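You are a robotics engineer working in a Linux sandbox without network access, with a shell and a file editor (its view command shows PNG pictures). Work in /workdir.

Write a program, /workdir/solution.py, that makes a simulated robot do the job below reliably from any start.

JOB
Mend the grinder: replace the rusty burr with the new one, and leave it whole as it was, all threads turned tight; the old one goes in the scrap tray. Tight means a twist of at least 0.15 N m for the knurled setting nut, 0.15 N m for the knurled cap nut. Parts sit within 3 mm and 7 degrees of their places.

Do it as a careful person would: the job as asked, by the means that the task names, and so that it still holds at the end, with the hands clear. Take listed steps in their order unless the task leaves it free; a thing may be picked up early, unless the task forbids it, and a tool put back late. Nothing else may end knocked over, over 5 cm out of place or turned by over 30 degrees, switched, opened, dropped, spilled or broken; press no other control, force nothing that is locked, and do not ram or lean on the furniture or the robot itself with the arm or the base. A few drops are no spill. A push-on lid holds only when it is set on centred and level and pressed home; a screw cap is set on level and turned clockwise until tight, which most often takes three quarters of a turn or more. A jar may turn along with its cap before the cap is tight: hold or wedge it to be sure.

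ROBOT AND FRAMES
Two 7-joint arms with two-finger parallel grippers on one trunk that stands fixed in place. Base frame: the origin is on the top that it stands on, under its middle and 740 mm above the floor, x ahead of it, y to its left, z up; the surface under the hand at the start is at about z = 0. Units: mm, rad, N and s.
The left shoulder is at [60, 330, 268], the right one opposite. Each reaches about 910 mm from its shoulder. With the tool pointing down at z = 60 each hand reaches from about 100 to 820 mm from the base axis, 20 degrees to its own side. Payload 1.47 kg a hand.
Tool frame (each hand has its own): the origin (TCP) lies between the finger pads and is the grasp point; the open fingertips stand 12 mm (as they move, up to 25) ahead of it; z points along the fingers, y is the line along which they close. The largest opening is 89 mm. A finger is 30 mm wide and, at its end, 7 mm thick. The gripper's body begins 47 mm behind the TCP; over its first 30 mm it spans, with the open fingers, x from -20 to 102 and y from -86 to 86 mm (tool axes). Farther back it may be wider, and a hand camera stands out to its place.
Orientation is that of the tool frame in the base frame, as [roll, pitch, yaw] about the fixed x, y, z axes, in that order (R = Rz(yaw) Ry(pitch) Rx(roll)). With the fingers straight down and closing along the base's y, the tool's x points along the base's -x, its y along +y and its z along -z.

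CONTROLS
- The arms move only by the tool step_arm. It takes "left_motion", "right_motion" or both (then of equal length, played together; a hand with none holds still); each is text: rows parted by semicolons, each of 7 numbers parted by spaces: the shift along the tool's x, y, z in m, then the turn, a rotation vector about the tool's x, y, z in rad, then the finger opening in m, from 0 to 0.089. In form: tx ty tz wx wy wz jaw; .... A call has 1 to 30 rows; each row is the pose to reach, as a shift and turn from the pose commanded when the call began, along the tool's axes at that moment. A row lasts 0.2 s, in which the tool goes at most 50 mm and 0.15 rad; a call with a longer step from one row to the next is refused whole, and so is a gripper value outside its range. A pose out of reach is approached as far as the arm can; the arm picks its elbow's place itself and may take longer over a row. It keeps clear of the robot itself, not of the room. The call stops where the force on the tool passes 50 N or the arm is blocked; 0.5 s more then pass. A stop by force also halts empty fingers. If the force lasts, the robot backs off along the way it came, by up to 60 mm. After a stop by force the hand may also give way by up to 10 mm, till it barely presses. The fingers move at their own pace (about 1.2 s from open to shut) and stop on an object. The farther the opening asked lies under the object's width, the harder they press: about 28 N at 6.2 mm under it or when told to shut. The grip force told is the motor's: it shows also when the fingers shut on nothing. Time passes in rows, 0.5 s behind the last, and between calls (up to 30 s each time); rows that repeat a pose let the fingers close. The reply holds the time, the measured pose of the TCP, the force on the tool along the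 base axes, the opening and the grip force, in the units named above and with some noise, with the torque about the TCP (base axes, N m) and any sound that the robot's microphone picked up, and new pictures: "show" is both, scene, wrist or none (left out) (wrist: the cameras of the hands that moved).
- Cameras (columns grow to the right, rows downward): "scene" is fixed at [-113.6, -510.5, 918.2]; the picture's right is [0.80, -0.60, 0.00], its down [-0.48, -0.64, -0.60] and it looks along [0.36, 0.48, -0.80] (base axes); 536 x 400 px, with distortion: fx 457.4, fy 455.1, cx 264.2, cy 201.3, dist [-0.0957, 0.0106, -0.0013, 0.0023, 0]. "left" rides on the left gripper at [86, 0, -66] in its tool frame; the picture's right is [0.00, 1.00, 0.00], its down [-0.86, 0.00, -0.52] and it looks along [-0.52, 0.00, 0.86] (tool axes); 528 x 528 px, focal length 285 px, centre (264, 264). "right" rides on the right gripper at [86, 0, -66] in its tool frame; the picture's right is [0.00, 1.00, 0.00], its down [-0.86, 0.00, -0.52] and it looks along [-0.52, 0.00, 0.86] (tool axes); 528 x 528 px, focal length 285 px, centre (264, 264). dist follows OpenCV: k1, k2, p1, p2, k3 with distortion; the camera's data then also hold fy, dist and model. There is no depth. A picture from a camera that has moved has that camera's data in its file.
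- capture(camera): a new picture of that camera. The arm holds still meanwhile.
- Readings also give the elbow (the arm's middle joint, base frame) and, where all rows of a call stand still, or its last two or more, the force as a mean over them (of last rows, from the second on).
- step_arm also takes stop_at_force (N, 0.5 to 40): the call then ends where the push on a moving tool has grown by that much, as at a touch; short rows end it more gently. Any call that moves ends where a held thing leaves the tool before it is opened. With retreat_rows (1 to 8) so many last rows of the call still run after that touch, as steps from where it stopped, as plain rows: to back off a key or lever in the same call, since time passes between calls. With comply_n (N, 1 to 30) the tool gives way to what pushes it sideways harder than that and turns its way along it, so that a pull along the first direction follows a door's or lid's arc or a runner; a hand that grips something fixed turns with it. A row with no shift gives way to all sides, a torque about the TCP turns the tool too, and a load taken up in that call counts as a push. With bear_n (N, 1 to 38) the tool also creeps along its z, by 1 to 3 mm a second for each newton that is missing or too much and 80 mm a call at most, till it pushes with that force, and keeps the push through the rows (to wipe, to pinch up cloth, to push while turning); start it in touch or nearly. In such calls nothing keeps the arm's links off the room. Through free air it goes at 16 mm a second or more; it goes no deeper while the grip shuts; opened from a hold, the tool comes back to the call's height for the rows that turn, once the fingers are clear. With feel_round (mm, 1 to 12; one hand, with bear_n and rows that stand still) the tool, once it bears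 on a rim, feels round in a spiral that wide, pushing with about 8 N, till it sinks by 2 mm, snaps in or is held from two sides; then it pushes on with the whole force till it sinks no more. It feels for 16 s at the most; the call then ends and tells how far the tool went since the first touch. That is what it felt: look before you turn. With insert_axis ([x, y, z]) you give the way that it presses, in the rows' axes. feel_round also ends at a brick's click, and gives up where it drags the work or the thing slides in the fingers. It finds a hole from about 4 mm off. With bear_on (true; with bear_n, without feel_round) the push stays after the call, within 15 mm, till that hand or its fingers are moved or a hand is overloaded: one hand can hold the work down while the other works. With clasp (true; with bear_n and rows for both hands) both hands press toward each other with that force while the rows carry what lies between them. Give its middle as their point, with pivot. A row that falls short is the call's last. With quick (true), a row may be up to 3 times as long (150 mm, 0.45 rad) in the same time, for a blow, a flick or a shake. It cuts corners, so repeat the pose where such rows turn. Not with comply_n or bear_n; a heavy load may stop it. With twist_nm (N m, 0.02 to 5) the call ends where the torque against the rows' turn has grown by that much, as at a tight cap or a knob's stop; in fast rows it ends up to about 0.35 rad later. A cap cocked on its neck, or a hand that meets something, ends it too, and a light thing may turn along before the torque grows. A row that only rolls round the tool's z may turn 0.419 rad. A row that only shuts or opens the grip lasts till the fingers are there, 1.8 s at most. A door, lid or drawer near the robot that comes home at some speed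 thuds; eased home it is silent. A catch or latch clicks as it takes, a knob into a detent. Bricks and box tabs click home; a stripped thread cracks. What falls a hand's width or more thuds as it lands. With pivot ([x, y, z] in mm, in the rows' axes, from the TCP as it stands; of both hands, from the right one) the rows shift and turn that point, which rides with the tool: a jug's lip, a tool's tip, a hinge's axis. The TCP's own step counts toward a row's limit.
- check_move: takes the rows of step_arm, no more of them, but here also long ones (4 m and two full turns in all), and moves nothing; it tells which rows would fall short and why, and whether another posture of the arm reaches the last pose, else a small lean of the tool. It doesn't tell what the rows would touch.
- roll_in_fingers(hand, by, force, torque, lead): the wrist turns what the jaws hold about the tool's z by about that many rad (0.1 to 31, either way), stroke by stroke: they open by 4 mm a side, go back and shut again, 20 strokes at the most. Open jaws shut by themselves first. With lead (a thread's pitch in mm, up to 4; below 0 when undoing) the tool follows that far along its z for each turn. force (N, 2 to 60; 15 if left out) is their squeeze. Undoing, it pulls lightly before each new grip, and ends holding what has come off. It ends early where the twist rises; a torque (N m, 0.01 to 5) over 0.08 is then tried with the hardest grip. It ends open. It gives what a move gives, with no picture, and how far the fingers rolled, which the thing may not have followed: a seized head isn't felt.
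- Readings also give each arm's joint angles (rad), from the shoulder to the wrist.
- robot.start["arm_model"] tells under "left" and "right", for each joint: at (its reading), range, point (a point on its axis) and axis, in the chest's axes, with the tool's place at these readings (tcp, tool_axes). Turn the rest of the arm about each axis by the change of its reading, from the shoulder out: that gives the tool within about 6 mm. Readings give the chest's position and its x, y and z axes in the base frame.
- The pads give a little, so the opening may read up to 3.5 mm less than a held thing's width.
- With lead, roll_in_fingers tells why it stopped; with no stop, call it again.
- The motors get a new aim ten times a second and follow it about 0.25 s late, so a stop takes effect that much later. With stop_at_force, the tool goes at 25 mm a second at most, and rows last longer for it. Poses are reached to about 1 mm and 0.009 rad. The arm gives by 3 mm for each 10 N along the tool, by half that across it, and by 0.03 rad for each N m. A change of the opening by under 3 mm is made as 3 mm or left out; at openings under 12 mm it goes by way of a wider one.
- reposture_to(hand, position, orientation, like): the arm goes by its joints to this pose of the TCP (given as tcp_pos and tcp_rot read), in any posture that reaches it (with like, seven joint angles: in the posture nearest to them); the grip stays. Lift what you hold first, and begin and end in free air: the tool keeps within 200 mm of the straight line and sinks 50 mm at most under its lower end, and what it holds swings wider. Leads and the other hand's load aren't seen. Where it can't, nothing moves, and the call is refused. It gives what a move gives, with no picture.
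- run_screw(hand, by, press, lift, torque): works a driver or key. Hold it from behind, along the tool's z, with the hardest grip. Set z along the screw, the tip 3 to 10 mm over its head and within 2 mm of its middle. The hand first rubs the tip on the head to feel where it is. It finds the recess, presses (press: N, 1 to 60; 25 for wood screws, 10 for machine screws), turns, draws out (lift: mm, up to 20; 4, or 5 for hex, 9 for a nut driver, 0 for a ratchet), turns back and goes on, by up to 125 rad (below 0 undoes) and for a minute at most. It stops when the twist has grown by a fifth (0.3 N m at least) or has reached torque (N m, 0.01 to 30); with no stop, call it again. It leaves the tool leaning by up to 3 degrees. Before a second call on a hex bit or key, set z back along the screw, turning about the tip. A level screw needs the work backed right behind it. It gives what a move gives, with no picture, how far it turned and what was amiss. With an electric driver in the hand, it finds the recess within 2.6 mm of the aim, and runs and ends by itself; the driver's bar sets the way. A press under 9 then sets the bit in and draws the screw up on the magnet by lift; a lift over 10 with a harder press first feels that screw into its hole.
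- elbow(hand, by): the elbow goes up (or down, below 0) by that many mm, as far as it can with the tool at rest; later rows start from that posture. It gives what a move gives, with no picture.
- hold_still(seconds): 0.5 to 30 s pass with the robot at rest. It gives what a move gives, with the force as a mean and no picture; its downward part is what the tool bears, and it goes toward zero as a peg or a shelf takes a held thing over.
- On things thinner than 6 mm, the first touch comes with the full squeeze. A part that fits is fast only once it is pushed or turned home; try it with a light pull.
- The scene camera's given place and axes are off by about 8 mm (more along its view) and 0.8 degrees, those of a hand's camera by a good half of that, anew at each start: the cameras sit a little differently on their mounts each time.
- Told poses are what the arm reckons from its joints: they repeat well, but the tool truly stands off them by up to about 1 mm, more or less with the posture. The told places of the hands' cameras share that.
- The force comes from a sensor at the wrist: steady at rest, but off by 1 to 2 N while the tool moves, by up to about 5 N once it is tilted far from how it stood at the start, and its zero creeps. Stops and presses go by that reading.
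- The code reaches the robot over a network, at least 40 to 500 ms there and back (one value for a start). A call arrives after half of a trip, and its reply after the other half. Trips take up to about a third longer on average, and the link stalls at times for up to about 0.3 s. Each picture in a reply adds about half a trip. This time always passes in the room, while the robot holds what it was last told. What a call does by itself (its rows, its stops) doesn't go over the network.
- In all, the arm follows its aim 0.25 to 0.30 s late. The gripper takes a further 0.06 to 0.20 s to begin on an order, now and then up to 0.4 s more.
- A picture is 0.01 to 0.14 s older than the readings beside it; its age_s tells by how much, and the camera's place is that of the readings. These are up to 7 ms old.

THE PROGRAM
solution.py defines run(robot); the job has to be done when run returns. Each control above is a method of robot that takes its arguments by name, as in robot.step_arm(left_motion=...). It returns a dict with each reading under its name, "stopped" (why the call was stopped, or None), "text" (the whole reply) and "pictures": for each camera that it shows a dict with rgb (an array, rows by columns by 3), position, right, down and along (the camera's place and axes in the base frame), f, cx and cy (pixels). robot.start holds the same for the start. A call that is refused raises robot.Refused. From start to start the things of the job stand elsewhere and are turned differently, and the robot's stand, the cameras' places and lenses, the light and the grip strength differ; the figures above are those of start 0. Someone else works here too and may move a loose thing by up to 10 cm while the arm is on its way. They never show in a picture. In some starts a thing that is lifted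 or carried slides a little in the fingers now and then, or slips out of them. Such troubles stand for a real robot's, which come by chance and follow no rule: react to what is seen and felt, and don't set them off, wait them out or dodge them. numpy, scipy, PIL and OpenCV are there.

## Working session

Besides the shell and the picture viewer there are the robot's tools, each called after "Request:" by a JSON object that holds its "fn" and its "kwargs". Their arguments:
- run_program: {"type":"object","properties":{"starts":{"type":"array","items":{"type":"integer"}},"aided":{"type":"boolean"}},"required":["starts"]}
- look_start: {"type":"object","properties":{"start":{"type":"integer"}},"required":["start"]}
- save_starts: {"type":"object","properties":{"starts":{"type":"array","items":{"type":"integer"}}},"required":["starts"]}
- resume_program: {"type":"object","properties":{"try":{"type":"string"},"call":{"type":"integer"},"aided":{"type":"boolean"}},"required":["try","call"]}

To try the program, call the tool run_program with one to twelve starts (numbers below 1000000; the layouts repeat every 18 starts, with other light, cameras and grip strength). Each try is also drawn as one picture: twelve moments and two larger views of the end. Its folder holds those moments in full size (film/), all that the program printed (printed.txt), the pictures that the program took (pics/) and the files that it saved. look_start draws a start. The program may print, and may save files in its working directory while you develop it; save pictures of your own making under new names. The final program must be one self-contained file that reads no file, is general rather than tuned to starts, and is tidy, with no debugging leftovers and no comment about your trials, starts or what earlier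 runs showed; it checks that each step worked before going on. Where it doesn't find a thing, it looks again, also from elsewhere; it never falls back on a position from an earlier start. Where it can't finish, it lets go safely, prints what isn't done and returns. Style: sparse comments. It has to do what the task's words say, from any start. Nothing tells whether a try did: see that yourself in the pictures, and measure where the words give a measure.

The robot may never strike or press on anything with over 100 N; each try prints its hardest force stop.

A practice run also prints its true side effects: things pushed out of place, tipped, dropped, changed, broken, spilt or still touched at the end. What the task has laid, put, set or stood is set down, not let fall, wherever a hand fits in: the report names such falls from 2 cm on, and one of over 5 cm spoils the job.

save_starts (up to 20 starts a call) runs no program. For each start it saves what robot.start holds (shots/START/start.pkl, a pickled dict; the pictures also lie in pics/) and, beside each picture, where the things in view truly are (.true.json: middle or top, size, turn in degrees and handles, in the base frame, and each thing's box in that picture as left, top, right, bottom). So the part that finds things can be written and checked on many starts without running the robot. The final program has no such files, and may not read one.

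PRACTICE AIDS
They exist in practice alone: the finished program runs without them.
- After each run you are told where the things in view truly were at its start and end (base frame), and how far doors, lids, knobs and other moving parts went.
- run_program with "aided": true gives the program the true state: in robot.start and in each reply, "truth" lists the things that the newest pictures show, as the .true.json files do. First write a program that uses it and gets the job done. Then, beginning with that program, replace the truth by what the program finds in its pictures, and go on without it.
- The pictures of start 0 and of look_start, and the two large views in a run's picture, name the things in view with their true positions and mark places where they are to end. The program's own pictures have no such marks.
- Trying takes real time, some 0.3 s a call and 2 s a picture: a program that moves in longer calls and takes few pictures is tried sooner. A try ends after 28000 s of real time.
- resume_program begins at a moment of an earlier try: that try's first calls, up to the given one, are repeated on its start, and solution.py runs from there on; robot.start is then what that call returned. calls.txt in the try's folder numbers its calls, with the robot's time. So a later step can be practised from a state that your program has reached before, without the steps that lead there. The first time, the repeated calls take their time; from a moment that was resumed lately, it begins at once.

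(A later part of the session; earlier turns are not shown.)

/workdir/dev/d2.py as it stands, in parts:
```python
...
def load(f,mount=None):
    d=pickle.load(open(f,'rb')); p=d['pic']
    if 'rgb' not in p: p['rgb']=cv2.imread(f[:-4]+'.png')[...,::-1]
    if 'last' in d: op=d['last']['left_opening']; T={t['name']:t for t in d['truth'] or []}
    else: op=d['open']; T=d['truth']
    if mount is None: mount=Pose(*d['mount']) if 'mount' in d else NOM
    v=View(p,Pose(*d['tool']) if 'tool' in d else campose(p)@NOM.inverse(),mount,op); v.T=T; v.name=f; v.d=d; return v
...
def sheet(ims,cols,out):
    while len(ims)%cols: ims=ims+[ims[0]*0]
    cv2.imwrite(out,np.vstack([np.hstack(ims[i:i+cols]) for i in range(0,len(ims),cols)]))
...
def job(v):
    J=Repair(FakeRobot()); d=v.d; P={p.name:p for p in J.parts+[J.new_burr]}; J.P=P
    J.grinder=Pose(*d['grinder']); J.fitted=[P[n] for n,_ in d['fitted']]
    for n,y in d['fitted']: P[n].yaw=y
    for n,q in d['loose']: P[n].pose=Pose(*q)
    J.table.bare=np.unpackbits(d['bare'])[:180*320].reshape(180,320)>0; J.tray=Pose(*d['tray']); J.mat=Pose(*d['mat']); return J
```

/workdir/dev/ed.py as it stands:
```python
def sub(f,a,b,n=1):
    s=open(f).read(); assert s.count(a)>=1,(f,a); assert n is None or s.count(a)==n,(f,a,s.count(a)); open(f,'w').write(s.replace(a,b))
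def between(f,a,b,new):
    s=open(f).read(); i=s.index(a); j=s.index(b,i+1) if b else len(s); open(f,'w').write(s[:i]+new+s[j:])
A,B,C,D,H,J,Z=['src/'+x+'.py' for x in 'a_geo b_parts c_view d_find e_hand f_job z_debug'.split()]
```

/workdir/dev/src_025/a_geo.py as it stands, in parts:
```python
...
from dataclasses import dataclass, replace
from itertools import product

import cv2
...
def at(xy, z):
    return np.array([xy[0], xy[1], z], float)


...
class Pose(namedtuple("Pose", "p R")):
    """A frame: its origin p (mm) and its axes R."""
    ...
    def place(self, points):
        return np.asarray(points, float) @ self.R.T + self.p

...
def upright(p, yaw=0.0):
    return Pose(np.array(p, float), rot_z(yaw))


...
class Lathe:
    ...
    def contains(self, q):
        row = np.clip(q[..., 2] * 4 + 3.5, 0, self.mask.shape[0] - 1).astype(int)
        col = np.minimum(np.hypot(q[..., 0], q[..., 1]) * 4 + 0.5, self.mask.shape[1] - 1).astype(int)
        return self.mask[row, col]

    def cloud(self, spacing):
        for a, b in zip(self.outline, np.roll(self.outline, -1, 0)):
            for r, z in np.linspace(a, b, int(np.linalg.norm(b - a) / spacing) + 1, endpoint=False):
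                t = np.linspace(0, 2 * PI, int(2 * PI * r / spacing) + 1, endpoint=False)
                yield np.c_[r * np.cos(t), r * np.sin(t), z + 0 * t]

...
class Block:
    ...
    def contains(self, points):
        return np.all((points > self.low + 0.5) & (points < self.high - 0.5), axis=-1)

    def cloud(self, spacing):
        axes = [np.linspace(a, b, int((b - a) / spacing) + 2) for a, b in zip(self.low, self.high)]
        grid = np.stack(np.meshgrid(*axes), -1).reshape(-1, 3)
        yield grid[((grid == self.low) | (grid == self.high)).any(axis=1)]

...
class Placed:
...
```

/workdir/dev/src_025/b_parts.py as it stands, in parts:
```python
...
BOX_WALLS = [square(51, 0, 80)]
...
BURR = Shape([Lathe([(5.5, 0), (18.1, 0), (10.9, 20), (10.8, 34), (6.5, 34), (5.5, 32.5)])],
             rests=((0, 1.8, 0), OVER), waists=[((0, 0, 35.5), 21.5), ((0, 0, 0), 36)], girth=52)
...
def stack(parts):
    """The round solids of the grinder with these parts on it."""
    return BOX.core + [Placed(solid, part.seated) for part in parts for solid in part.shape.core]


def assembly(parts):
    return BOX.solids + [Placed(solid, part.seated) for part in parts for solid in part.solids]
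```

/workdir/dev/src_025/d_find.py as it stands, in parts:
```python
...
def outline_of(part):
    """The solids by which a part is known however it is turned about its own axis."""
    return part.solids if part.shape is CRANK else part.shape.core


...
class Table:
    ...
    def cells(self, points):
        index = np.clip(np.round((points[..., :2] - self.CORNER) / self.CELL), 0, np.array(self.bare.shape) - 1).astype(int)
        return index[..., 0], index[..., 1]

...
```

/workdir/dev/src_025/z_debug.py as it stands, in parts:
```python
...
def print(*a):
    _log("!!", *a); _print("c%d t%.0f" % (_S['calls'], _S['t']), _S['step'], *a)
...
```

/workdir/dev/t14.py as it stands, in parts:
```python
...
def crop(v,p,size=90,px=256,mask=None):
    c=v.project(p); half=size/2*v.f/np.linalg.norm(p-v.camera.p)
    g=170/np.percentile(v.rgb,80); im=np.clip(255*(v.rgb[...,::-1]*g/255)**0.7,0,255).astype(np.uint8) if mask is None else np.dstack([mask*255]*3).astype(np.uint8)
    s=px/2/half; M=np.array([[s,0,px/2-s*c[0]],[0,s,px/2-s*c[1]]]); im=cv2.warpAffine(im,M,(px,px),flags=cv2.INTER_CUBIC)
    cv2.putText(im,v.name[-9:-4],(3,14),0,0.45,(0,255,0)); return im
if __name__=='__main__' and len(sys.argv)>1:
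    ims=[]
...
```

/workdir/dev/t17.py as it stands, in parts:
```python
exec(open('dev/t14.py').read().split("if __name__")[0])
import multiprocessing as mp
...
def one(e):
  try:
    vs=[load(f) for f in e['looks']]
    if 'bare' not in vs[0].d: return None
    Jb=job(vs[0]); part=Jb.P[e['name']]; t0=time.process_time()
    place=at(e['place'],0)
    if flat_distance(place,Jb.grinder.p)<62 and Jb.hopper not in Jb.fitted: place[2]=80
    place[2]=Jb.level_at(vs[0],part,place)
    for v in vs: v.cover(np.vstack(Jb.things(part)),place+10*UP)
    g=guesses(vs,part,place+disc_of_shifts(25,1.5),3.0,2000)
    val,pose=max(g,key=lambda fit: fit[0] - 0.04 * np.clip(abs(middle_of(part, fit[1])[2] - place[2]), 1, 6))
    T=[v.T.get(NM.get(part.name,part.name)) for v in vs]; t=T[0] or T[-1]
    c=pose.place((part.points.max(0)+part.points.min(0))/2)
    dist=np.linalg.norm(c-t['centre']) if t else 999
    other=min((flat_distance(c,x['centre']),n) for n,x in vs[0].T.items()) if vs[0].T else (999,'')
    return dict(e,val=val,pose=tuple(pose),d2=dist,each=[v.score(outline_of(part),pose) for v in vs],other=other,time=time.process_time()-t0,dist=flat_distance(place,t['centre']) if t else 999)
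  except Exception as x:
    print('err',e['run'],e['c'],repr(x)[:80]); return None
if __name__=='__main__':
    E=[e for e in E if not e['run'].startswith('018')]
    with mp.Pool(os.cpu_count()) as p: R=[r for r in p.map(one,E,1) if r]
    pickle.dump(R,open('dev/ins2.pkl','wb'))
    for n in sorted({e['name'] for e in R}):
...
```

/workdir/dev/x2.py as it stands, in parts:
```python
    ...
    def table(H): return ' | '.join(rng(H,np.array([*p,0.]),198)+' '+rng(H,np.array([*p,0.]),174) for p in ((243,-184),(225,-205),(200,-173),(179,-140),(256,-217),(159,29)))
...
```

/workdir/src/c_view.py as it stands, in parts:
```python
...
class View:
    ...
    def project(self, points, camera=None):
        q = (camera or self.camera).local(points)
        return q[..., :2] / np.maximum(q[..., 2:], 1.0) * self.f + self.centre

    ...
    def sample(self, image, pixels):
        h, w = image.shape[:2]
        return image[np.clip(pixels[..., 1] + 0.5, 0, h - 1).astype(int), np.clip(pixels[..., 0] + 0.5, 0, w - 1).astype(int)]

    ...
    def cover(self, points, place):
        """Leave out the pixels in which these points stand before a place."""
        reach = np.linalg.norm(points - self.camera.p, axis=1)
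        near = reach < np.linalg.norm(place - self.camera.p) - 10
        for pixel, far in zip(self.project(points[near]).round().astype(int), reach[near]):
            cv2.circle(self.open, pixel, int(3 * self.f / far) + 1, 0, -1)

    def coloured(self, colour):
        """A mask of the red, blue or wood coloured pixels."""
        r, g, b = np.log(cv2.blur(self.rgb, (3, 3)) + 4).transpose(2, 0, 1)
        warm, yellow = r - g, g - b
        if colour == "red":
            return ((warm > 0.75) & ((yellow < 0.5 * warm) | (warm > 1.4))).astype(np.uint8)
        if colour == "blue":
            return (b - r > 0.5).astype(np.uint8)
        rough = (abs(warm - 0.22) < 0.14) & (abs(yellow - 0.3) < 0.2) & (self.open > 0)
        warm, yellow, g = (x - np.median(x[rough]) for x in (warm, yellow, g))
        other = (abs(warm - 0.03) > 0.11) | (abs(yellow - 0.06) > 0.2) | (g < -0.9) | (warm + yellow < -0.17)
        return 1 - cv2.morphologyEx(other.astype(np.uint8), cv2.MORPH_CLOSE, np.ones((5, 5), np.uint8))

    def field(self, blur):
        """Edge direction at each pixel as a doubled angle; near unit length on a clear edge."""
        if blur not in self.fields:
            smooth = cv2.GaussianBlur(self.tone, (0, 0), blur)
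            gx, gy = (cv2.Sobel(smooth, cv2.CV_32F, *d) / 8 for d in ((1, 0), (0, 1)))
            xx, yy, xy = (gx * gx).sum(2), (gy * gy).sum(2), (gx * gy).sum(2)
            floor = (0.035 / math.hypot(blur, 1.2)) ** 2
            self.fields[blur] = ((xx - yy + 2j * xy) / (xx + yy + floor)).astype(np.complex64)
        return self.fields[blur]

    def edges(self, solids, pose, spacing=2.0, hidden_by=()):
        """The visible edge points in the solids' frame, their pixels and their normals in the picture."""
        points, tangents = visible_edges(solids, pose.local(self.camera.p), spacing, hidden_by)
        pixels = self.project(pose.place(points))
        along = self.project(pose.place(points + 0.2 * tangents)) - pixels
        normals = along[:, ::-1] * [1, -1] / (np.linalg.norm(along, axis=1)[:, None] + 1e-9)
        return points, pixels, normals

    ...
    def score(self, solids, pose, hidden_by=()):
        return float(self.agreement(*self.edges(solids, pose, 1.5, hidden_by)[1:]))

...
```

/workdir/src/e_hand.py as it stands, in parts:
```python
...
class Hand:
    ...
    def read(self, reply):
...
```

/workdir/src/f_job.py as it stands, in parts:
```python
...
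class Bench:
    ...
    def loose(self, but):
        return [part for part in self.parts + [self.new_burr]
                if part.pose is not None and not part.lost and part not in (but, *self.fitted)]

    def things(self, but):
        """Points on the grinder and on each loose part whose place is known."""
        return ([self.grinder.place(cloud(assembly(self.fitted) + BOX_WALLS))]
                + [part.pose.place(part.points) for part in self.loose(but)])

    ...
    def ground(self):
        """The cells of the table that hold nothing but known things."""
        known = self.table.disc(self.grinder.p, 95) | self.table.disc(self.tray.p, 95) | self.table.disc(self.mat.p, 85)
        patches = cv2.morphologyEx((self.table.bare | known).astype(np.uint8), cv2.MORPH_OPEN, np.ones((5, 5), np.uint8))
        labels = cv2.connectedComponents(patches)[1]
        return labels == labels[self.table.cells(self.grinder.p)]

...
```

```bash
cat /tmp/bash_jobs.1000/c0ccb48a556d/stdout /tmp/bash_jobs.1000/c0ccb48a556d/stderr
```

```text
2
err 020_start16 233 KeyError('centre')
err 020_start16 294 KeyError('centre')
err 020_start16 550 KeyError('centre')
err 020_start16 623 KeyError('centre')
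err 020_start16 673 KeyError('centre')
err 020_start16 754 KeyError('centre')
err 020_start16 885 KeyError('centre')
err 020_start2 271 KeyError('centre')
err 020_start2 300 KeyError('centre')
err 020_start2 327 KeyError('centre')
err 020_start2 388 KeyError('centre')
err 020_start2 521 KeyError('centre')
err 020_start2 574 KeyError('centre')
err 020_start2 630 KeyError('centre')
err 020_start2 661 KeyError('centre')
err 020_start2 682 KeyError('centre')
err 020_start2 708 KeyError('centre')
err 020_start2 758 KeyError('centre')
err 020_start2 766 KeyError('centre')
err 020_start2 787 KeyError('centre')
err 020_start2 821 KeyError('centre')
err 020_start2 841 KeyError('centre')
err 020_start2 942 KeyError('centre')
err 020_start2 968 KeyError('centre')
err 020_start20 262 KeyError('centre')
err 020_start20 346 KeyError('centre')
err 020_start20 394 KeyError('centre')
err 020_start20 407 KeyError('centre')
err 020_start20 452 KeyError('centre')
err 020_start20 469 KeyError('centre')
err 020_start20 524 KeyError('centre')
err 020_start20 570 KeyError('centre')
err 020_start20 576 KeyError('centre')
err 020_start20 595 KeyError('centre')
err 020_start20 616 KeyError('centre')
err 020_start20 637 KeyError('centre')
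err 020_start20 710 KeyError('centre')
err 020_start20 731 KeyError('centre')
err 020_start20 747 KeyError('centre')
err 020_start20 843 KeyError('centre')
err 020_start22 470 KeyError('centre')
err 020_start22 626 KeyError('centre')
err 020_start22 685 KeyError('centre')
err 020_start22 755 KeyError('centre')
err 020_start7 155 KeyError('centre')
err 020_start7 266 KeyError('centre')
err 020_start7 287 KeyError('centre')
err 020_start9 261 KeyError('centre')
err 020_start9 388 KeyError('centre')
err 020_start9 552 KeyError('centre')
err 025_start1 264 KeyError('centre')
err 025_start1 293 KeyError('centre')
err 025_start1 309 KeyError('centre')
err 025_start1 331 KeyError('centre')
err 025_start1 358 KeyError('centre')
err 025_start1 370 KeyError('centre')
err 025_start1 395 KeyError('centre')
err 025_start1 422 KeyError('centre')
err 025_start1 450 KeyError('centre')
err 025_start1 489 KeyError('centre')
err 025_start1 536 KeyError('centre')
err 025_start1 546 KeyError('centre')
err 025_start10 257 KeyError('centre')
err 025_start10 291 KeyError('centre')
err 025_start10 314 KeyError('centre')
err 025_start10 341 KeyError('centre')
err 025_start10 367 KeyError('centre')
err 025_start10 377 KeyError('centre')
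err 025_start10 426 KeyError('centre')
err 025_start10 472 KeyError('centre')
err 025_start10 484 KeyError('centre')
err 025_start13 293 KeyError('centre')
err 025_start13 343 KeyError('centre')
err 025_start13 480 KeyError('centre')
err 025_start13 609 KeyError('centre')
err 025_start13 711 KeyError('centre')
err 025_start13 940 KeyError('centre')
err 025_start13 994 KeyError('centre')
err 025_start13 1067 KeyError('centre')
err 025_start13 1214 KeyError('centre')
err 025_start13 1348 KeyError('centre')
err 025_start13 1482 KeyError('centre')
err 025_start13 1633 KeyError('centre')
err 025_start13 1683 KeyError('centre')
err 025_start13 1703 KeyError('centre')
err 025_start13 1745 KeyError('centre')
err 025_start13 1771 KeyError('centre')
err 025_start13 1905 KeyError('centre')
err 025_start13 1911 KeyError('centre')
err 025_start13 1937 KeyError('centre')
err 025_start16 268 KeyError('centre')
err 025_start16 297 KeyError('centre')
err 025_start16 374 KeyError('centre')
err 025_start16 811 KeyError('centre')
err 025_start16 984 KeyError('centre')
err 025_start17 272 KeyError('centre')
err 025_start17 333 KeyError('centre')
err 025_start17 435 KeyError('centre')
err 025_start17 555 KeyError('centre')
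err 025_start17 1003 KeyError('centre')
err 025_start17 1034 KeyError('centre')
err 025_start17 1049 KeyError('centre')
err 025_start17 1230 KeyError('centre')
err 025_start17 1241 KeyError('centre')
err 025_start17 1341 KeyError('centre')
err 025_start17 1524 KeyError('centre')
err 025_start17 1551 KeyError('centre')
err 025_start17 1615 KeyError('centre')
err 025_start17 1680 KeyError('centre')
err 025_start17 1749 KeyError('centre')
err 025_start17 1827 KeyError('centre')
err 025_start3 105 KeyError('centre')
err 025_start3 843 KeyError('centre')
err 025_start3 883 KeyError('centre')
err 025_start3 929 KeyError('centre')
err 025_start3 958 KeyError('centre')
err 025_start8 259 KeyError('centre')
err 025_start8 344 KeyError('centre')
err 025_start8 503 KeyError('centre')
err 025_start8 530 KeyError('centre')
err 025_start8 556 KeyError('centre')
err 025_start8 582 KeyError('centre')
err 025_start8 668 KeyError('centre')
err 025_start8 702 KeyError('centre')
err 025_start8 738 KeyError('centre')
err 020_start16 267 KeyError('centre')
err 020_start16 325 KeyError('centre')
err 020_start16 403 KeyError('centre')
err 020_start16 517 KeyError('centre')
err 020_start16 600 KeyError('centre')
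err 020_start16 635 KeyError('centre')
err 020_start2 359 KeyError('centre')
err 020_start2 426 KeyError('centre')
err 020_start2 454 KeyError('centre')
err 020_start2 477 KeyError('centre')
err 020_start2 550 KeyError('centre')
err 020_start2 620 KeyError('centre')
err 020_start2 649 KeyError('centre')
err 020_start2 672 KeyError('centre')
err 020_start2 690 KeyError('centre')
err 020_start2 741 KeyError('centre')
err 020_start2 749 KeyError('centre')
err 020_start2 774 KeyError('centre')
err 020_start2 806 KeyError('centre')
err 020_start2 831 KeyError('centre')
err 020_start2 854 KeyError('centre')
err 020_start2 864 KeyError('centre')
err 020_start2 960 KeyError('centre')
err 020_start20 239 KeyError('centre')
err 020_start20 303 KeyError('centre')
err 020_start20 388 KeyError('centre')
err 020_start20 428 KeyError('centre')
err 020_start20 460 KeyError('centre')
err 020_start20 482 KeyError('centre')
err 020_start20 503 KeyError('centre')
err 020_start20 537 KeyError('centre')
err 020_start20 587 KeyError('centre')
err 020_start20 608 KeyError('centre')
err 020_start20 629 KeyError('centre')
err 020_start20 643 KeyError('centre')
err 020_start20 718 KeyError('centre')
err 020_start20 739 KeyError('centre')
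err 020_start20 833 KeyError('centre')
err 020_start22 254 KeyError('centre')
err 020_start22 260 KeyError('centre')
err 020_start22 273 KeyError('centre')
err 020_start22 282 KeyError('centre')
err 020_start22 307 KeyError('centre')
err 020_start22 330 KeyError('centre')
err 020_start22 371 KeyError('centre')
err 020_start22 399 KeyError('centre')
err 020_start22 445 KeyError('centre')
err 020_start22 510 KeyError('centre')
err 020_start22 602 KeyError('centre')
err 020_start22 646 KeyError('centre')
err 020_start22 710 KeyError('centre')
err 020_start7 329 KeyError('centre')
err 020_start7 339 KeyError('centre')
err 020_start9 238 KeyError('centre')
err 020_start9 382 KeyError('centre')
err 020_start9 488 KeyError('centre')
err 020_start9 510 KeyError('centre')
err 025_start1 250 KeyError('centre')
err 025_start1 279 KeyError('centre')
err 025_start1 319 KeyError('centre')
err 025_start1 348 KeyError('centre')
err 025_start1 380 KeyError('centre')
err 025_start1 407 KeyError('centre')
err 025_start1 437 KeyError('centre')
err 025_start1 467 KeyError('centre')
err 025_start1 511 KeyError('centre')
err 025_start10 242 KeyError('centre')
err 025_start10 276 KeyError('centre')
err 025_start10 301 KeyError('centre')
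err 025_start10 326 KeyError('centre')
err 025_start10 356 KeyError('centre')
err 025_start10 399 KeyError('centre')
err 025_start10 411 KeyError('centre')
err 025_start10 448 KeyError('centre')
err 025_start13 249 KeyError('centre')
err 025_start13 317 KeyError('centre')
err 025_start13 368 KeyError('centre')
err 025_start13 680 KeyError('centre')
err 025_start13 701 KeyError('centre')
err 025_start13 726 KeyError('centre')
err 025_start13 932 KeyError('centre')
err 025_start13 981 KeyError('centre')
err 025_start13 1052 KeyError('centre')
err 025_start13 1140 KeyError('centre')
err 025_start13 1224 KeyError('centre')
err 025_start13 1337 KeyError('centre')
err 025_start13 1363 KeyError('centre')
err 025_start13 1565 KeyError('centre')
err 025_start13 1645 KeyError('centre')
err 025_start13 1691 KeyError('centre')
err 025_start13 1716 KeyError('centre')
err 025_start13 1728 KeyError('centre')
err 025_start13 1758 KeyError('centre')
err 025_start13 1785 KeyError('centre')
err 025_start13 1926 KeyError('centre')
err 025_start16 254 KeyError('centre')
err 025_start16 339 KeyError('centre')
err 025_start16 535 KeyError('centre')
err 025_start16 996 KeyError('centre')
err 025_start17 345 KeyError('centre')
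err 025_start17 634 KeyError('centre')
err 025_start17 646 KeyError('centre')
err 025_start17 924 KeyError('centre')
err 025_start17 1017 KeyError('centre')
err 025_start17 1108 KeyError('centre')
err 025_start17 1253 KeyError('centre')
err 025_start17 1351 KeyError('centre')
err 025_start17 1534 KeyError('centre')
err 025_start17 1566 KeyError('centre')
err 025_start17 1668 KeyError('centre')
err 025_start17 1761 KeyError('centre')
err 025_start17 1839 KeyError('centre')
err 025_start3 294 KeyError('centre')
err 025_start3 324 KeyError('centre')
err 025_start3 375 KeyError('centre')
err 025_start3 388 KeyError('centre')
err 025_start3 402 KeyError('centre')
err 025_start3 472 KeyError('centre')
err 025_start3 636 KeyError('centre')
err 025_start3 646 KeyError('centre')
err 025_start3 658 KeyError('centre')
err 025_start3 726 KeyError('centre')
err 025_start3 744 KeyError('centre')
err 025_start3 756 KeyError('centre')
err 025_start3 768 KeyError('centre')
err 025_start3 835 KeyError('centre')
err 025_start3 865 KeyError('centre')
err 025_start3 895 KeyError('centre')
err 025_start3 912 KeyError('centre')
err 025_start3 944 KeyError('centre')
err 025_start3 981 KeyError('centre')
err 025_start8 325 KeyError('centre')
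err 025_start8 358 KeyError('centre')
err 025_start8 428 KeyError('centre')
err 025_start8 515 KeyError('centre')
err 025_start8 544 KeyError('centre')
err 025_start8 571 KeyError('centre')
err 025_start8 655 KeyError('centre')
err 025_start8 683 KeyError('centre')
err 025_start8 719 KeyError('centre')
crank t9.3 true 0.70 0.76
   missed []
   false []
new burr t1.6 true 0.52 0.53 0.55
   missed []
   false [('0.27', ''), ('0.24', '')]
spacer sleeve t0.6 true 0.70 0.70 0.71
   missed []
   false [('0.46', 'r drawer'), ('0.36', ''), ('0.35', ''), ('0.35', ' grinder'), ('0.35', ''), ('0.32', ''), ('0.32', ''), ('0.31', ''), ('0.30', ''), ('0.30', ''), ('0.30', ''), ('0.29', ''), ('0.28', ''), ('0.25', ''), ('0.21', ''), ('0.19', 'r drawer')]

real	10m35.588s
user	20m5.532s
sys	0m54.895s
```

```bash
cd /workdir; sed -i "s/for n,x in vs\[0\].T.items()) if vs\[0\].T else (999,'')/for n,x in [*vs[0].T.items(),('',{'centre':[9999,0]})] if 'centre' in x)/; s/print('err',e\['run'\],e\['c'\],repr(x)\[:80\]); return None/return None/" dev/t17.py
sed -i "s/E=\[e for e in E if not e\['run'\].startswith('018')\]/E=[e for e in E if not e['run'].startswith('018') and (e['name'] not in ('hopper','crank') or e['dist']<45 or e['best'][0][0]>0.24)]/" dev/t17.py
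export OMP_NUM_THREADS=1 OPENBLAS_NUM_THREADS=1; time timeout 570 python3 dev/t17.py
```

```text
cap nut t0.8 true 0.86 0.89
   missed []
   false []
crank t11.4 true 0.70 0.71 0.73 0.74 0.74 0.76 0.78 0.81 0.83
   missed []
   false []
hopper t18.6 true 0.75 0.75 0.75 0.75 0.76 0.76 0.77 0.81
   missed [('0_start20', 616, np.float64(0.3), 8), ('0_start20', 833, np.float64(0.31), 12), ('0_start20', 843, np.float64(0.23), 23)]
   false [('0.31', 's hopper'), ('0.30', 's hopper'), ('0.28', 'sty burr'), ('0.26', 's hopper'), ('0.23', ''), ('0.23', ''), ('0.23', 's hopper')]
new burr t1.4 true 0.43 0.43 0.45 0.45 0.46 0.47 0.51 0.52 0.52 0.52 0.53 0.54 0.54 0.55
   missed [('5_start10', 367, np.float64(0.33), 28)]
   false [('0.45', ' grinder'), ('0.42', ' grinder'), ('0.38', ' grinder'), ('0.35', ''), ('0.35', ''), ('0.33', 'new burr'), ('0.33', ''), ('0.33', ''), ('0.32', ''), ('0.32', ''), ('0.31', ' grinder'), ('0.30', ''), ('0.30', ' grinder'), ('0.28', ' grinder'), ('0.27', ''), ('0.27', 'ting nut')]
setting nut t0.8 true 0.55 0.78 0.80 0.84
   missed []
   false [('0.52', ''), ('0.43', ''), ('0.39', ''), ('0.30', ''), ('0.29', ''), ('0.28', ''), ('0.26', ''), ('0.24', ''), ('0.18', ''), ('0.18', '')]
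spacer sleeve t0.6 true 0.22 0.57 0.63 0.64 0.67 0.69 0.69 0.70 0.70 0.70 0.71 0.71 0.75 0.77
   missed []
   false [('0.55', ''), ('0.52', ''), ('0.50', ''), ('0.46', 'r drawer'), ('0.43', ''), ('0.41', ' grinder'), ('0.39', ' cap nut'), ('0.36', ''), ('0.36', ''), ('0.35', ''), ('0.35', ''), ('0.35', ''), ('0.35', ' grinder'), ('0.35', ''), ('0.35', ''), ('0.34', '')]
real	5m9.157s
user	9m42.370s
sys	0m30.137s
```

```bash
cd /workdir; cat > dev/t18.py <<'P'
exec(open('dev/t14.py').read().split("if __name__")[0])
R=pickle.load(open('dev/ins2.pkl','rb'))
def tile(e,v,part,size=80,px=192):
    pose=Pose(*e['pose']); p=pose.place(part.middle); c=crop(v,p,size,px); half=size/2*v.f/np.linalg.norm(p-v.camera.p); s=px/2/half
    for q in v.edges(outline_of(part),pose,2.5)[1]: cv2.circle(c,tuple(int(x) for x in (q-v.project(p))*s+px/2),1,(0,255,0),-1)
    cv2.putText(c,'%s %.2f'%(e['name'][:4],e['val']),(3,px-5),0,0.5,(0,0,255),2); return c
if __name__=='__main__':
    ims=[]
    for n,k in (('new burr',4),('spacer sleeve',6),('setting nut',3)):
        S=[e for e in sorted(R,key=lambda e:-e['val']) if e['name']==n and e['d2']>=6 and not (e['other'][0]<10 and 'rusty' in e['other'][1])][:k]
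        for e in S:
            vs=[load(f) for f in e['looks']]; part=job(vs[0]).P[n]; ims+=[tile(e,v,part) for v in (vs[0],vs[-1])]; print(n,e['run'],e['c'],len(vs),Pose(*e['pose']).p.round())
    S=[e for e in sorted(R,key=lambda e:e['val']) if e['d2']<6][:3]
    for e in S:
        vs=[load(f) for f in e['looks']]; part=job(vs[0]).P[e['name']]; ims+=[tile(e,v,part) for v in (vs[0],vs[-1])]
    sheet(ims,8,'v/a.png')
P
python3 dev/t18.py
```

```text
new burr 025_start8 556 2 [190. -90. 118.]
new burr 025_start1 380 2 [307. 116. 116.]
new burr 025_start10 314 2 [360. 117. 117.]
new burr 025_start8 582 2 [471. 150.  17.]
spacer sleeve 025_start13 1683 1 [ -8. -50.   8.]
spacer sleeve 025_start17 1108 2 [132. -97.   4.]
spacer sleeve 025_start17 1049 2 [ 300. -282.   13.]
spacer sleeve 025_start16 865 2 [ 182. -217.  102.]
spacer sleeve 025_start13 1905 2 [ 339. -184.   14.]
spacer sleeve 025_start13 1691 1 [176. 120.  88.]
setting nut 025_start17 1680 2 [ 327. -193.   19.]
setting nut 025_start17 1827 2 [ 402. -180.    8.]
setting nut 025_start17 1615 2 [ 388. -295.    8.]
```

View /workdir/v/a.png

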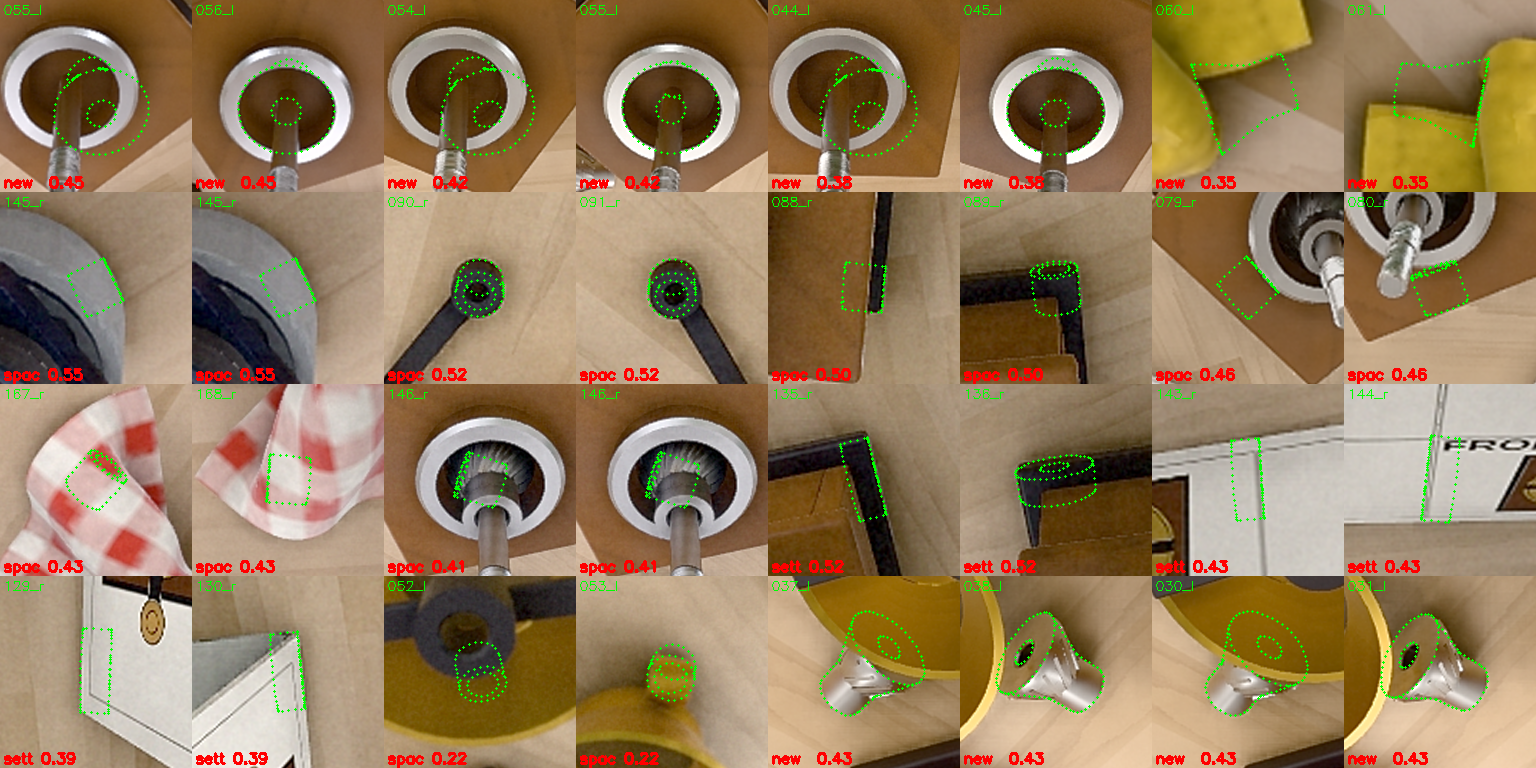

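```bash
cd /workdir; cat > dev/t19.py <<'P'
exec(open('dev/t14.py').read().split("if __name__")[0])
R=pickle.load(open('dev/ins2.pkl','rb'))
def chroma(v,part,pose):
    px=v.project(pose.place(cloud(outline_of(part),2.0))); ok=v.sample(v.open,px)>0
    r,g,b=np.log(v.sample(v.rgb,px[ok])+4).T
    w=np.log(v.rgb[(v.coloured('wood')&v.open)>0]+4); wr,wg,wb=np.median(w,axis=0)
    return np.c_[r-g-(wr-wg),g-b-(wg-wb),g-wg]
for n in ('new burr','spacer sleeve','setting nut','cap nut','hopper','crank'):
    S=[e for e in sorted(R,key=lambda e:-e['val']) if e['name']==n]
    for lab,SS in (('T',[e for e in S if e['d2']<6][-7:]),('F',[e for e in S if e['d2']>=6 and not (e['other'][0]<10 and 'rusty' in e['other'][1]) and e['val']>0.3][:9])):
        for e in SS[:9 if n in('new burr','spacer sleeve','setting nut') else 3]:
            vs=[load(f) for f in e['looks']]; Jb=job(vs[0]); part=Jb.P[n]; pose=Pose(*e['pose']); pts=pose.place(part.points)
            sol=[Placed(s,Jb.grinder) for s in assembly(Jb.fitted)+BOX_WALLS]+[Placed(s,o.pose) for o in Jb.loose(part) for s in o.solids]
            ins=np.any([s.contains(pts) for s in sol],axis=0).mean()
            gr=cv2.morphologyEx(Jb.ground().astype(np.uint8),cv2.MORPH_CLOSE,np.ones((7,7)))
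            for v in vs: v.cover(np.vstack(Jb.things(part)),pose.place(part.middle))
            c=np.vstack([chroma(v,part,pose) for v in vs])
            print(n[:6],lab,'%.2f'%e['val'],np.round(e['each'],2),'in %.2f gr %.1f z %.0f'%(ins,gr[Jb.table.cells(pts)].mean(),pts[:,2].min()),np.median(c,axis=0))
P
python3 dev/t19.py
```

```text
new bu T 0.51 [0.48 0.55] in 0.00 gr 1.0 z -0 [-0.05 -0.12 -0.24]
new bu T 0.47 [0.42 0.52] in 0.00 gr 1.0 z -1 [-0.02 -0.05 -0.34]
new bu T 0.46 [0.53 0.4 ] in 0.00 gr 1.0 z -1 [-0.1  -0.15 -0.34]
new bu T 0.45 [0.4  0.51] in 0.00 gr 0.8 z 1 [-0.11 -0.19 -0.22]
new bu T 0.45 [0.4  0.51] in 0.00 gr 1.0 z -0 [-0.06 -0.14 -0.21]
new bu T 0.43 [0.21 0.65] in 0.00 gr 1.0 z -1 [ 0.   -0.08 -0.33]
new bu T 0.43 [0.22 0.64] in 0.00 gr 1.0 z -2 [ 0.01 -0.06 -0.35]
new bu F 0.45 [0.09 0.82] in 0.08 gr 1.0 z 83 [ 0.37  0.7  -1.55]
new bu F 0.42 [0.13 0.7 ] in 0.09 gr 1.0 z 81 [ 0.37  0.83 -1.57]
new bu F 0.38 [0.02 0.74] in 0.07 gr 1.0 z 82 [ 0.35  0.7  -1.46]
new bu F 0.35 [0.28 0.42] in 0.00 gr 0.3 z -1 [ 0.07  0.73 -0.57]
new bu F 0.35 [0.35] in 0.00 gr 0.3 z -2 [-0.26 -0.99 -2.39]
new bu F 0.33 [0.34 0.33] in 0.00 gr 1.0 z -0 [ 0.06  0.2  -0.52]
new bu F 0.33 [0.18 0.48] in 0.00 gr 1.0 z 2 [ 0.98  0.02 -1.1 ]
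new bu F 0.33 [0.12 0.53] in 0.00 gr 0.3 z -0 [-0.15 -0.23  0.2 ]
new bu F 0.32 [0.56 0.08] in 0.00 gr 1.0 z -0 [ 0.02  0.18 -0.36]
spacer T 0.69 [0.71 0.68] in 0.00 gr 1.0 z 0 [ 0.13  1.06 -0.42]
spacer T 0.69 [0.69] in 0.00 gr 1.0 z -0 [ 0.12  1.22 -0.4 ]
spacer T 0.67 [0.72 0.63] in 0.00 gr 1.0 z -1 [ 0.16  1.46 -0.52]
spacer T 0.64 [0.6  0.69] in 0.00 gr 1.0 z -1 [ 0.07  1.04 -0.39]
spacer T 0.63 [0.68 0.57] in 0.00 gr 1.0 z -0 [ 0.11  0.98 -0.36]
spacer T 0.57 [0.65 0.5 ] in 0.00 gr 1.0 z -1 [ 0.1   1.27 -0.26]
spacer T 0.22 [0.   0.44] in 0.00 gr 1.0 z -4 [ 0.15  1.4  -0.53]
spacer F 0.55 [0.55] in 0.00 gr 0.5 z -1 [-0.18 -0.22 -0.28]
spacer F 0.52 [0.52 0.53] in 0.29 gr 1.0 z 4 [-0.11 -0.36 -1.59]
spacer F 0.50 [0.66 0.35] in 0.37 gr 1.0 z 3 [ 0.02 -0.21 -2.16]
spacer F 0.46 [0.47 0.45] in 0.00 gr 1.0 z 90 [ 0.32  0.58 -0.92]
spacer F 0.43 [0.39 0.46] in 0.00 gr 0.0 z 5 [ 0.02 -0.17  0.19]
spacer F 0.41 [0.41] in 0.91 gr 1.0 z 78 [nan nan nan]
spacer F 0.39 [0.3  0.47] in 0.40 gr 1.0 z 1 [ 0.12  1.41 -0.33]
spacer F 0.36 [0.72 0.  ] in 0.72 gr 1.0 z -3 [ 0.19 -0.17 -1.99]
spacer F 0.36 [0.57 0.14] in 0.04 gr 1.0 z 64 [ 0.01  0.05 -0.1 ]
settin T 0.84 [0.87 0.8 ] in 0.00 gr 1.0 z 0 [-0.15 -0.23 -0.02]
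settin T 0.80 [0.8 0.8] in 0.00 gr 1.0 z -0 [-0.18 -0.27  0.26]
settin T 0.78 [0.8  0.77] in 0.00 gr 1.0 z -0 [-0.17 -0.27  0.1 ]
settin T 0.55 [0.38 0.72] in 0.01 gr 1.0 z 4 [-0.12 -0.2  -0.16]
settin F 0.52 [0.75 0.3 ] in 0.26 gr 1.0 z 3 [ 0.07 -0.24 -2.3 ]
settin F 0.43 [0.4  0.47] in 0.00 gr 0.1 z -9 [-0.15 -0.2   0.42]
settin F 0.39 [0.27 0.51] in 0.00 gr 0.5 z -8 [-0.16 -0.23  0.39]
settin F 0.30 [0.56 0.04] in 0.00 gr 1.0 z -0 [-0.03 -0.01 -0.18]
cap nu T 0.89 [0.89 0.89] in 0.00 gr 1.0 z -1 [ 0.12  1.29 -0.36]
cap nu T 0.86 [0.85 0.87] in 0.00 gr 1.0 z 0 [ 0.1   1.33 -0.34]
hopper T 0.77 [0.76 0.78] in 0.00 gr 1.0 z -0 [ 0.24  1.48 -0.95]
hopper T 0.76 [0.75 0.76] in 0.00 gr 1.0 z 0 [ 0.19  0.95 -0.94]
hopper T 0.76 [0.75 0.77] in 0.00 gr 1.0 z -0 [ 0.21  1.26 -0.83]
hopper F 0.31 [0.24 0.37] in 0.06 gr 1.0 z -1 [ 0.09  1.06 -0.34]
crank T 0.78 [0.78 0.78] in 0.00 gr 1.0 z 1 [ 0.07  0.11 -1.35]
crank T 0.76 [0.75 0.77] in 0.00 gr 1.0 z -1 [ 0.04  0.09 -0.99]
crank T 0.74 [0.7  0.78] in 0.00 gr 1.0 z 0 [ 0.03  0.07 -1.  ]
numpy/_core/fromnumeric.py:3860: RuntimeWarning: Mean of empty slice.
  return _methods._mean(a, axis=axis, dtype=dtype,
numpy/_core/_methods.py:136: RuntimeWarning: invalid value encountered in divide
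  ret = um.true_divide(
```

```bash
cd /workdir; python3 - <<'P'
exec(open('dev/ed.py').read())
sub(A,'from itertools import product\n','from functools import cached_property\nfrom itertools import product\n')
between(C,'    def coloured(self, colour):','    def field(','''    @cached_property
    def hues(self):
        """Warmth, yellowness and brightness of each pixel."""
        r, g, b = np.log(cv2.blur(self.rgb, (3, 3)) + 4).transpose(2, 0, 1)
        return np.stack([r - g, g - b, g], axis=-1)

    @cached_property
    def tints(self):
        """The hues, taken against that of the table's wood."""
        woody = (abs(self.hues[..., :2] - (0.22, 0.3)) < (0.14, 0.2)).all(axis=-1) & (self.open > 0)
        return self.hues - np.median(self.hues[woody], axis=0)

    def coloured(self, colour):
        """A mask of the red, blue or wood coloured pixels."""
        warm, yellow, bright = (self.tints if colour == "wood" else self.hues).transpose(2, 0, 1)
        if colour == "red":
            return ((warm > 0.75) & ((yellow < 0.5 * warm) | (warm > 1.4))).astype(np.uint8)
        if colour == "blue":
            return (warm + yellow < -0.5).astype(np.uint8)
        other = (abs(warm - 0.03) > 0.11) | (abs(yellow - 0.06) > 0.2) | (bright < -0.9) | (warm + yellow < -0.17)
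        return 1 - cv2.morphologyEx(other.astype(np.uint8), cv2.MORPH_CLOSE, np.ones((5, 5), np.uint8))

''')
P
cat > dev/t20.py <<'P'
exec(open('dev/t14.py').read().split("if __name__")[0])
import collections
D=collections.defaultdict(list)
for d in sorted(glob.glob('runs/021_start*'))+sorted(glob.glob('runs/025_start*')):
    seen=set()
    for f in sorted(glob.glob(d+'/*.pkl'))[8:40:3]:
        try: v=load(f); Jb=job(v)
        except Exception: continue
        for part in Jb.loose(None):
            if v.d['part']==part.name or v.d['step'].endswith(part.name) and part.name!='rusty burr': continue
            px=v.project(part.pose.place(cloud(outline_of(part),2.0))); ok=v.sample(v.open,px)>0
            if ok.mean()>0.9 and v.score(part.solids,part.pose)>0.4: D[part.name].append(np.median(v.sample(v.tints,px[ok]),axis=0))
        if Jb.new_burr.pose is None:
            t=v.T.get('new burr')
            if t:
                pose=upright(at(t['centre'],6)); px=v.project(pose.place(cloud(BURR.core,2.0))); ok=v.sample(v.open,px)>0
                if ok.mean()>0.9 and v.score(BURR.core,pose)>0.3: D['new burr'].append(np.median(v.sample(v.tints,px[ok]),axis=0))
for k,x in D.items(): print(k,len(x),*np.percentile(x,[2,50,98],axis=0))
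P
python3 dev/t20.py
```

```text
cap nut 75 [ 0.08  0.82 -0.41] [ 0.11  1.16 -0.31] [ 0.13  1.54 -0.2 ]
setting nut 57 [-0.2  -0.32 -0.52] [-0.15 -0.19 -0.07] [0.03 0.17 0.57]
spacer sleeve 24 [ 0.05  0.41 -0.7 ] [ 0.15  1.17 -0.52] [ 0.24  1.65 -0.11]
crank 28 [ 0.01 -0.01 -1.44] [ 0.04  0.08 -1.01] [ 0.08  0.16 -0.53]
rusty burr 21 [ 0.64  0.83 -1.41] [ 0.73  1.25 -1.24] [ 0.87  1.39 -1.15]
hopper 10 [ 0.18  0.79 -1.03] [ 0.19  1.1  -0.9 ] [ 0.21  1.3  -0.55]
new burr 4 [-0.45 -0.55 -0.69] [-0.18 -0.28 -0.54] [ 0.02 -0.02 -0.27]
```

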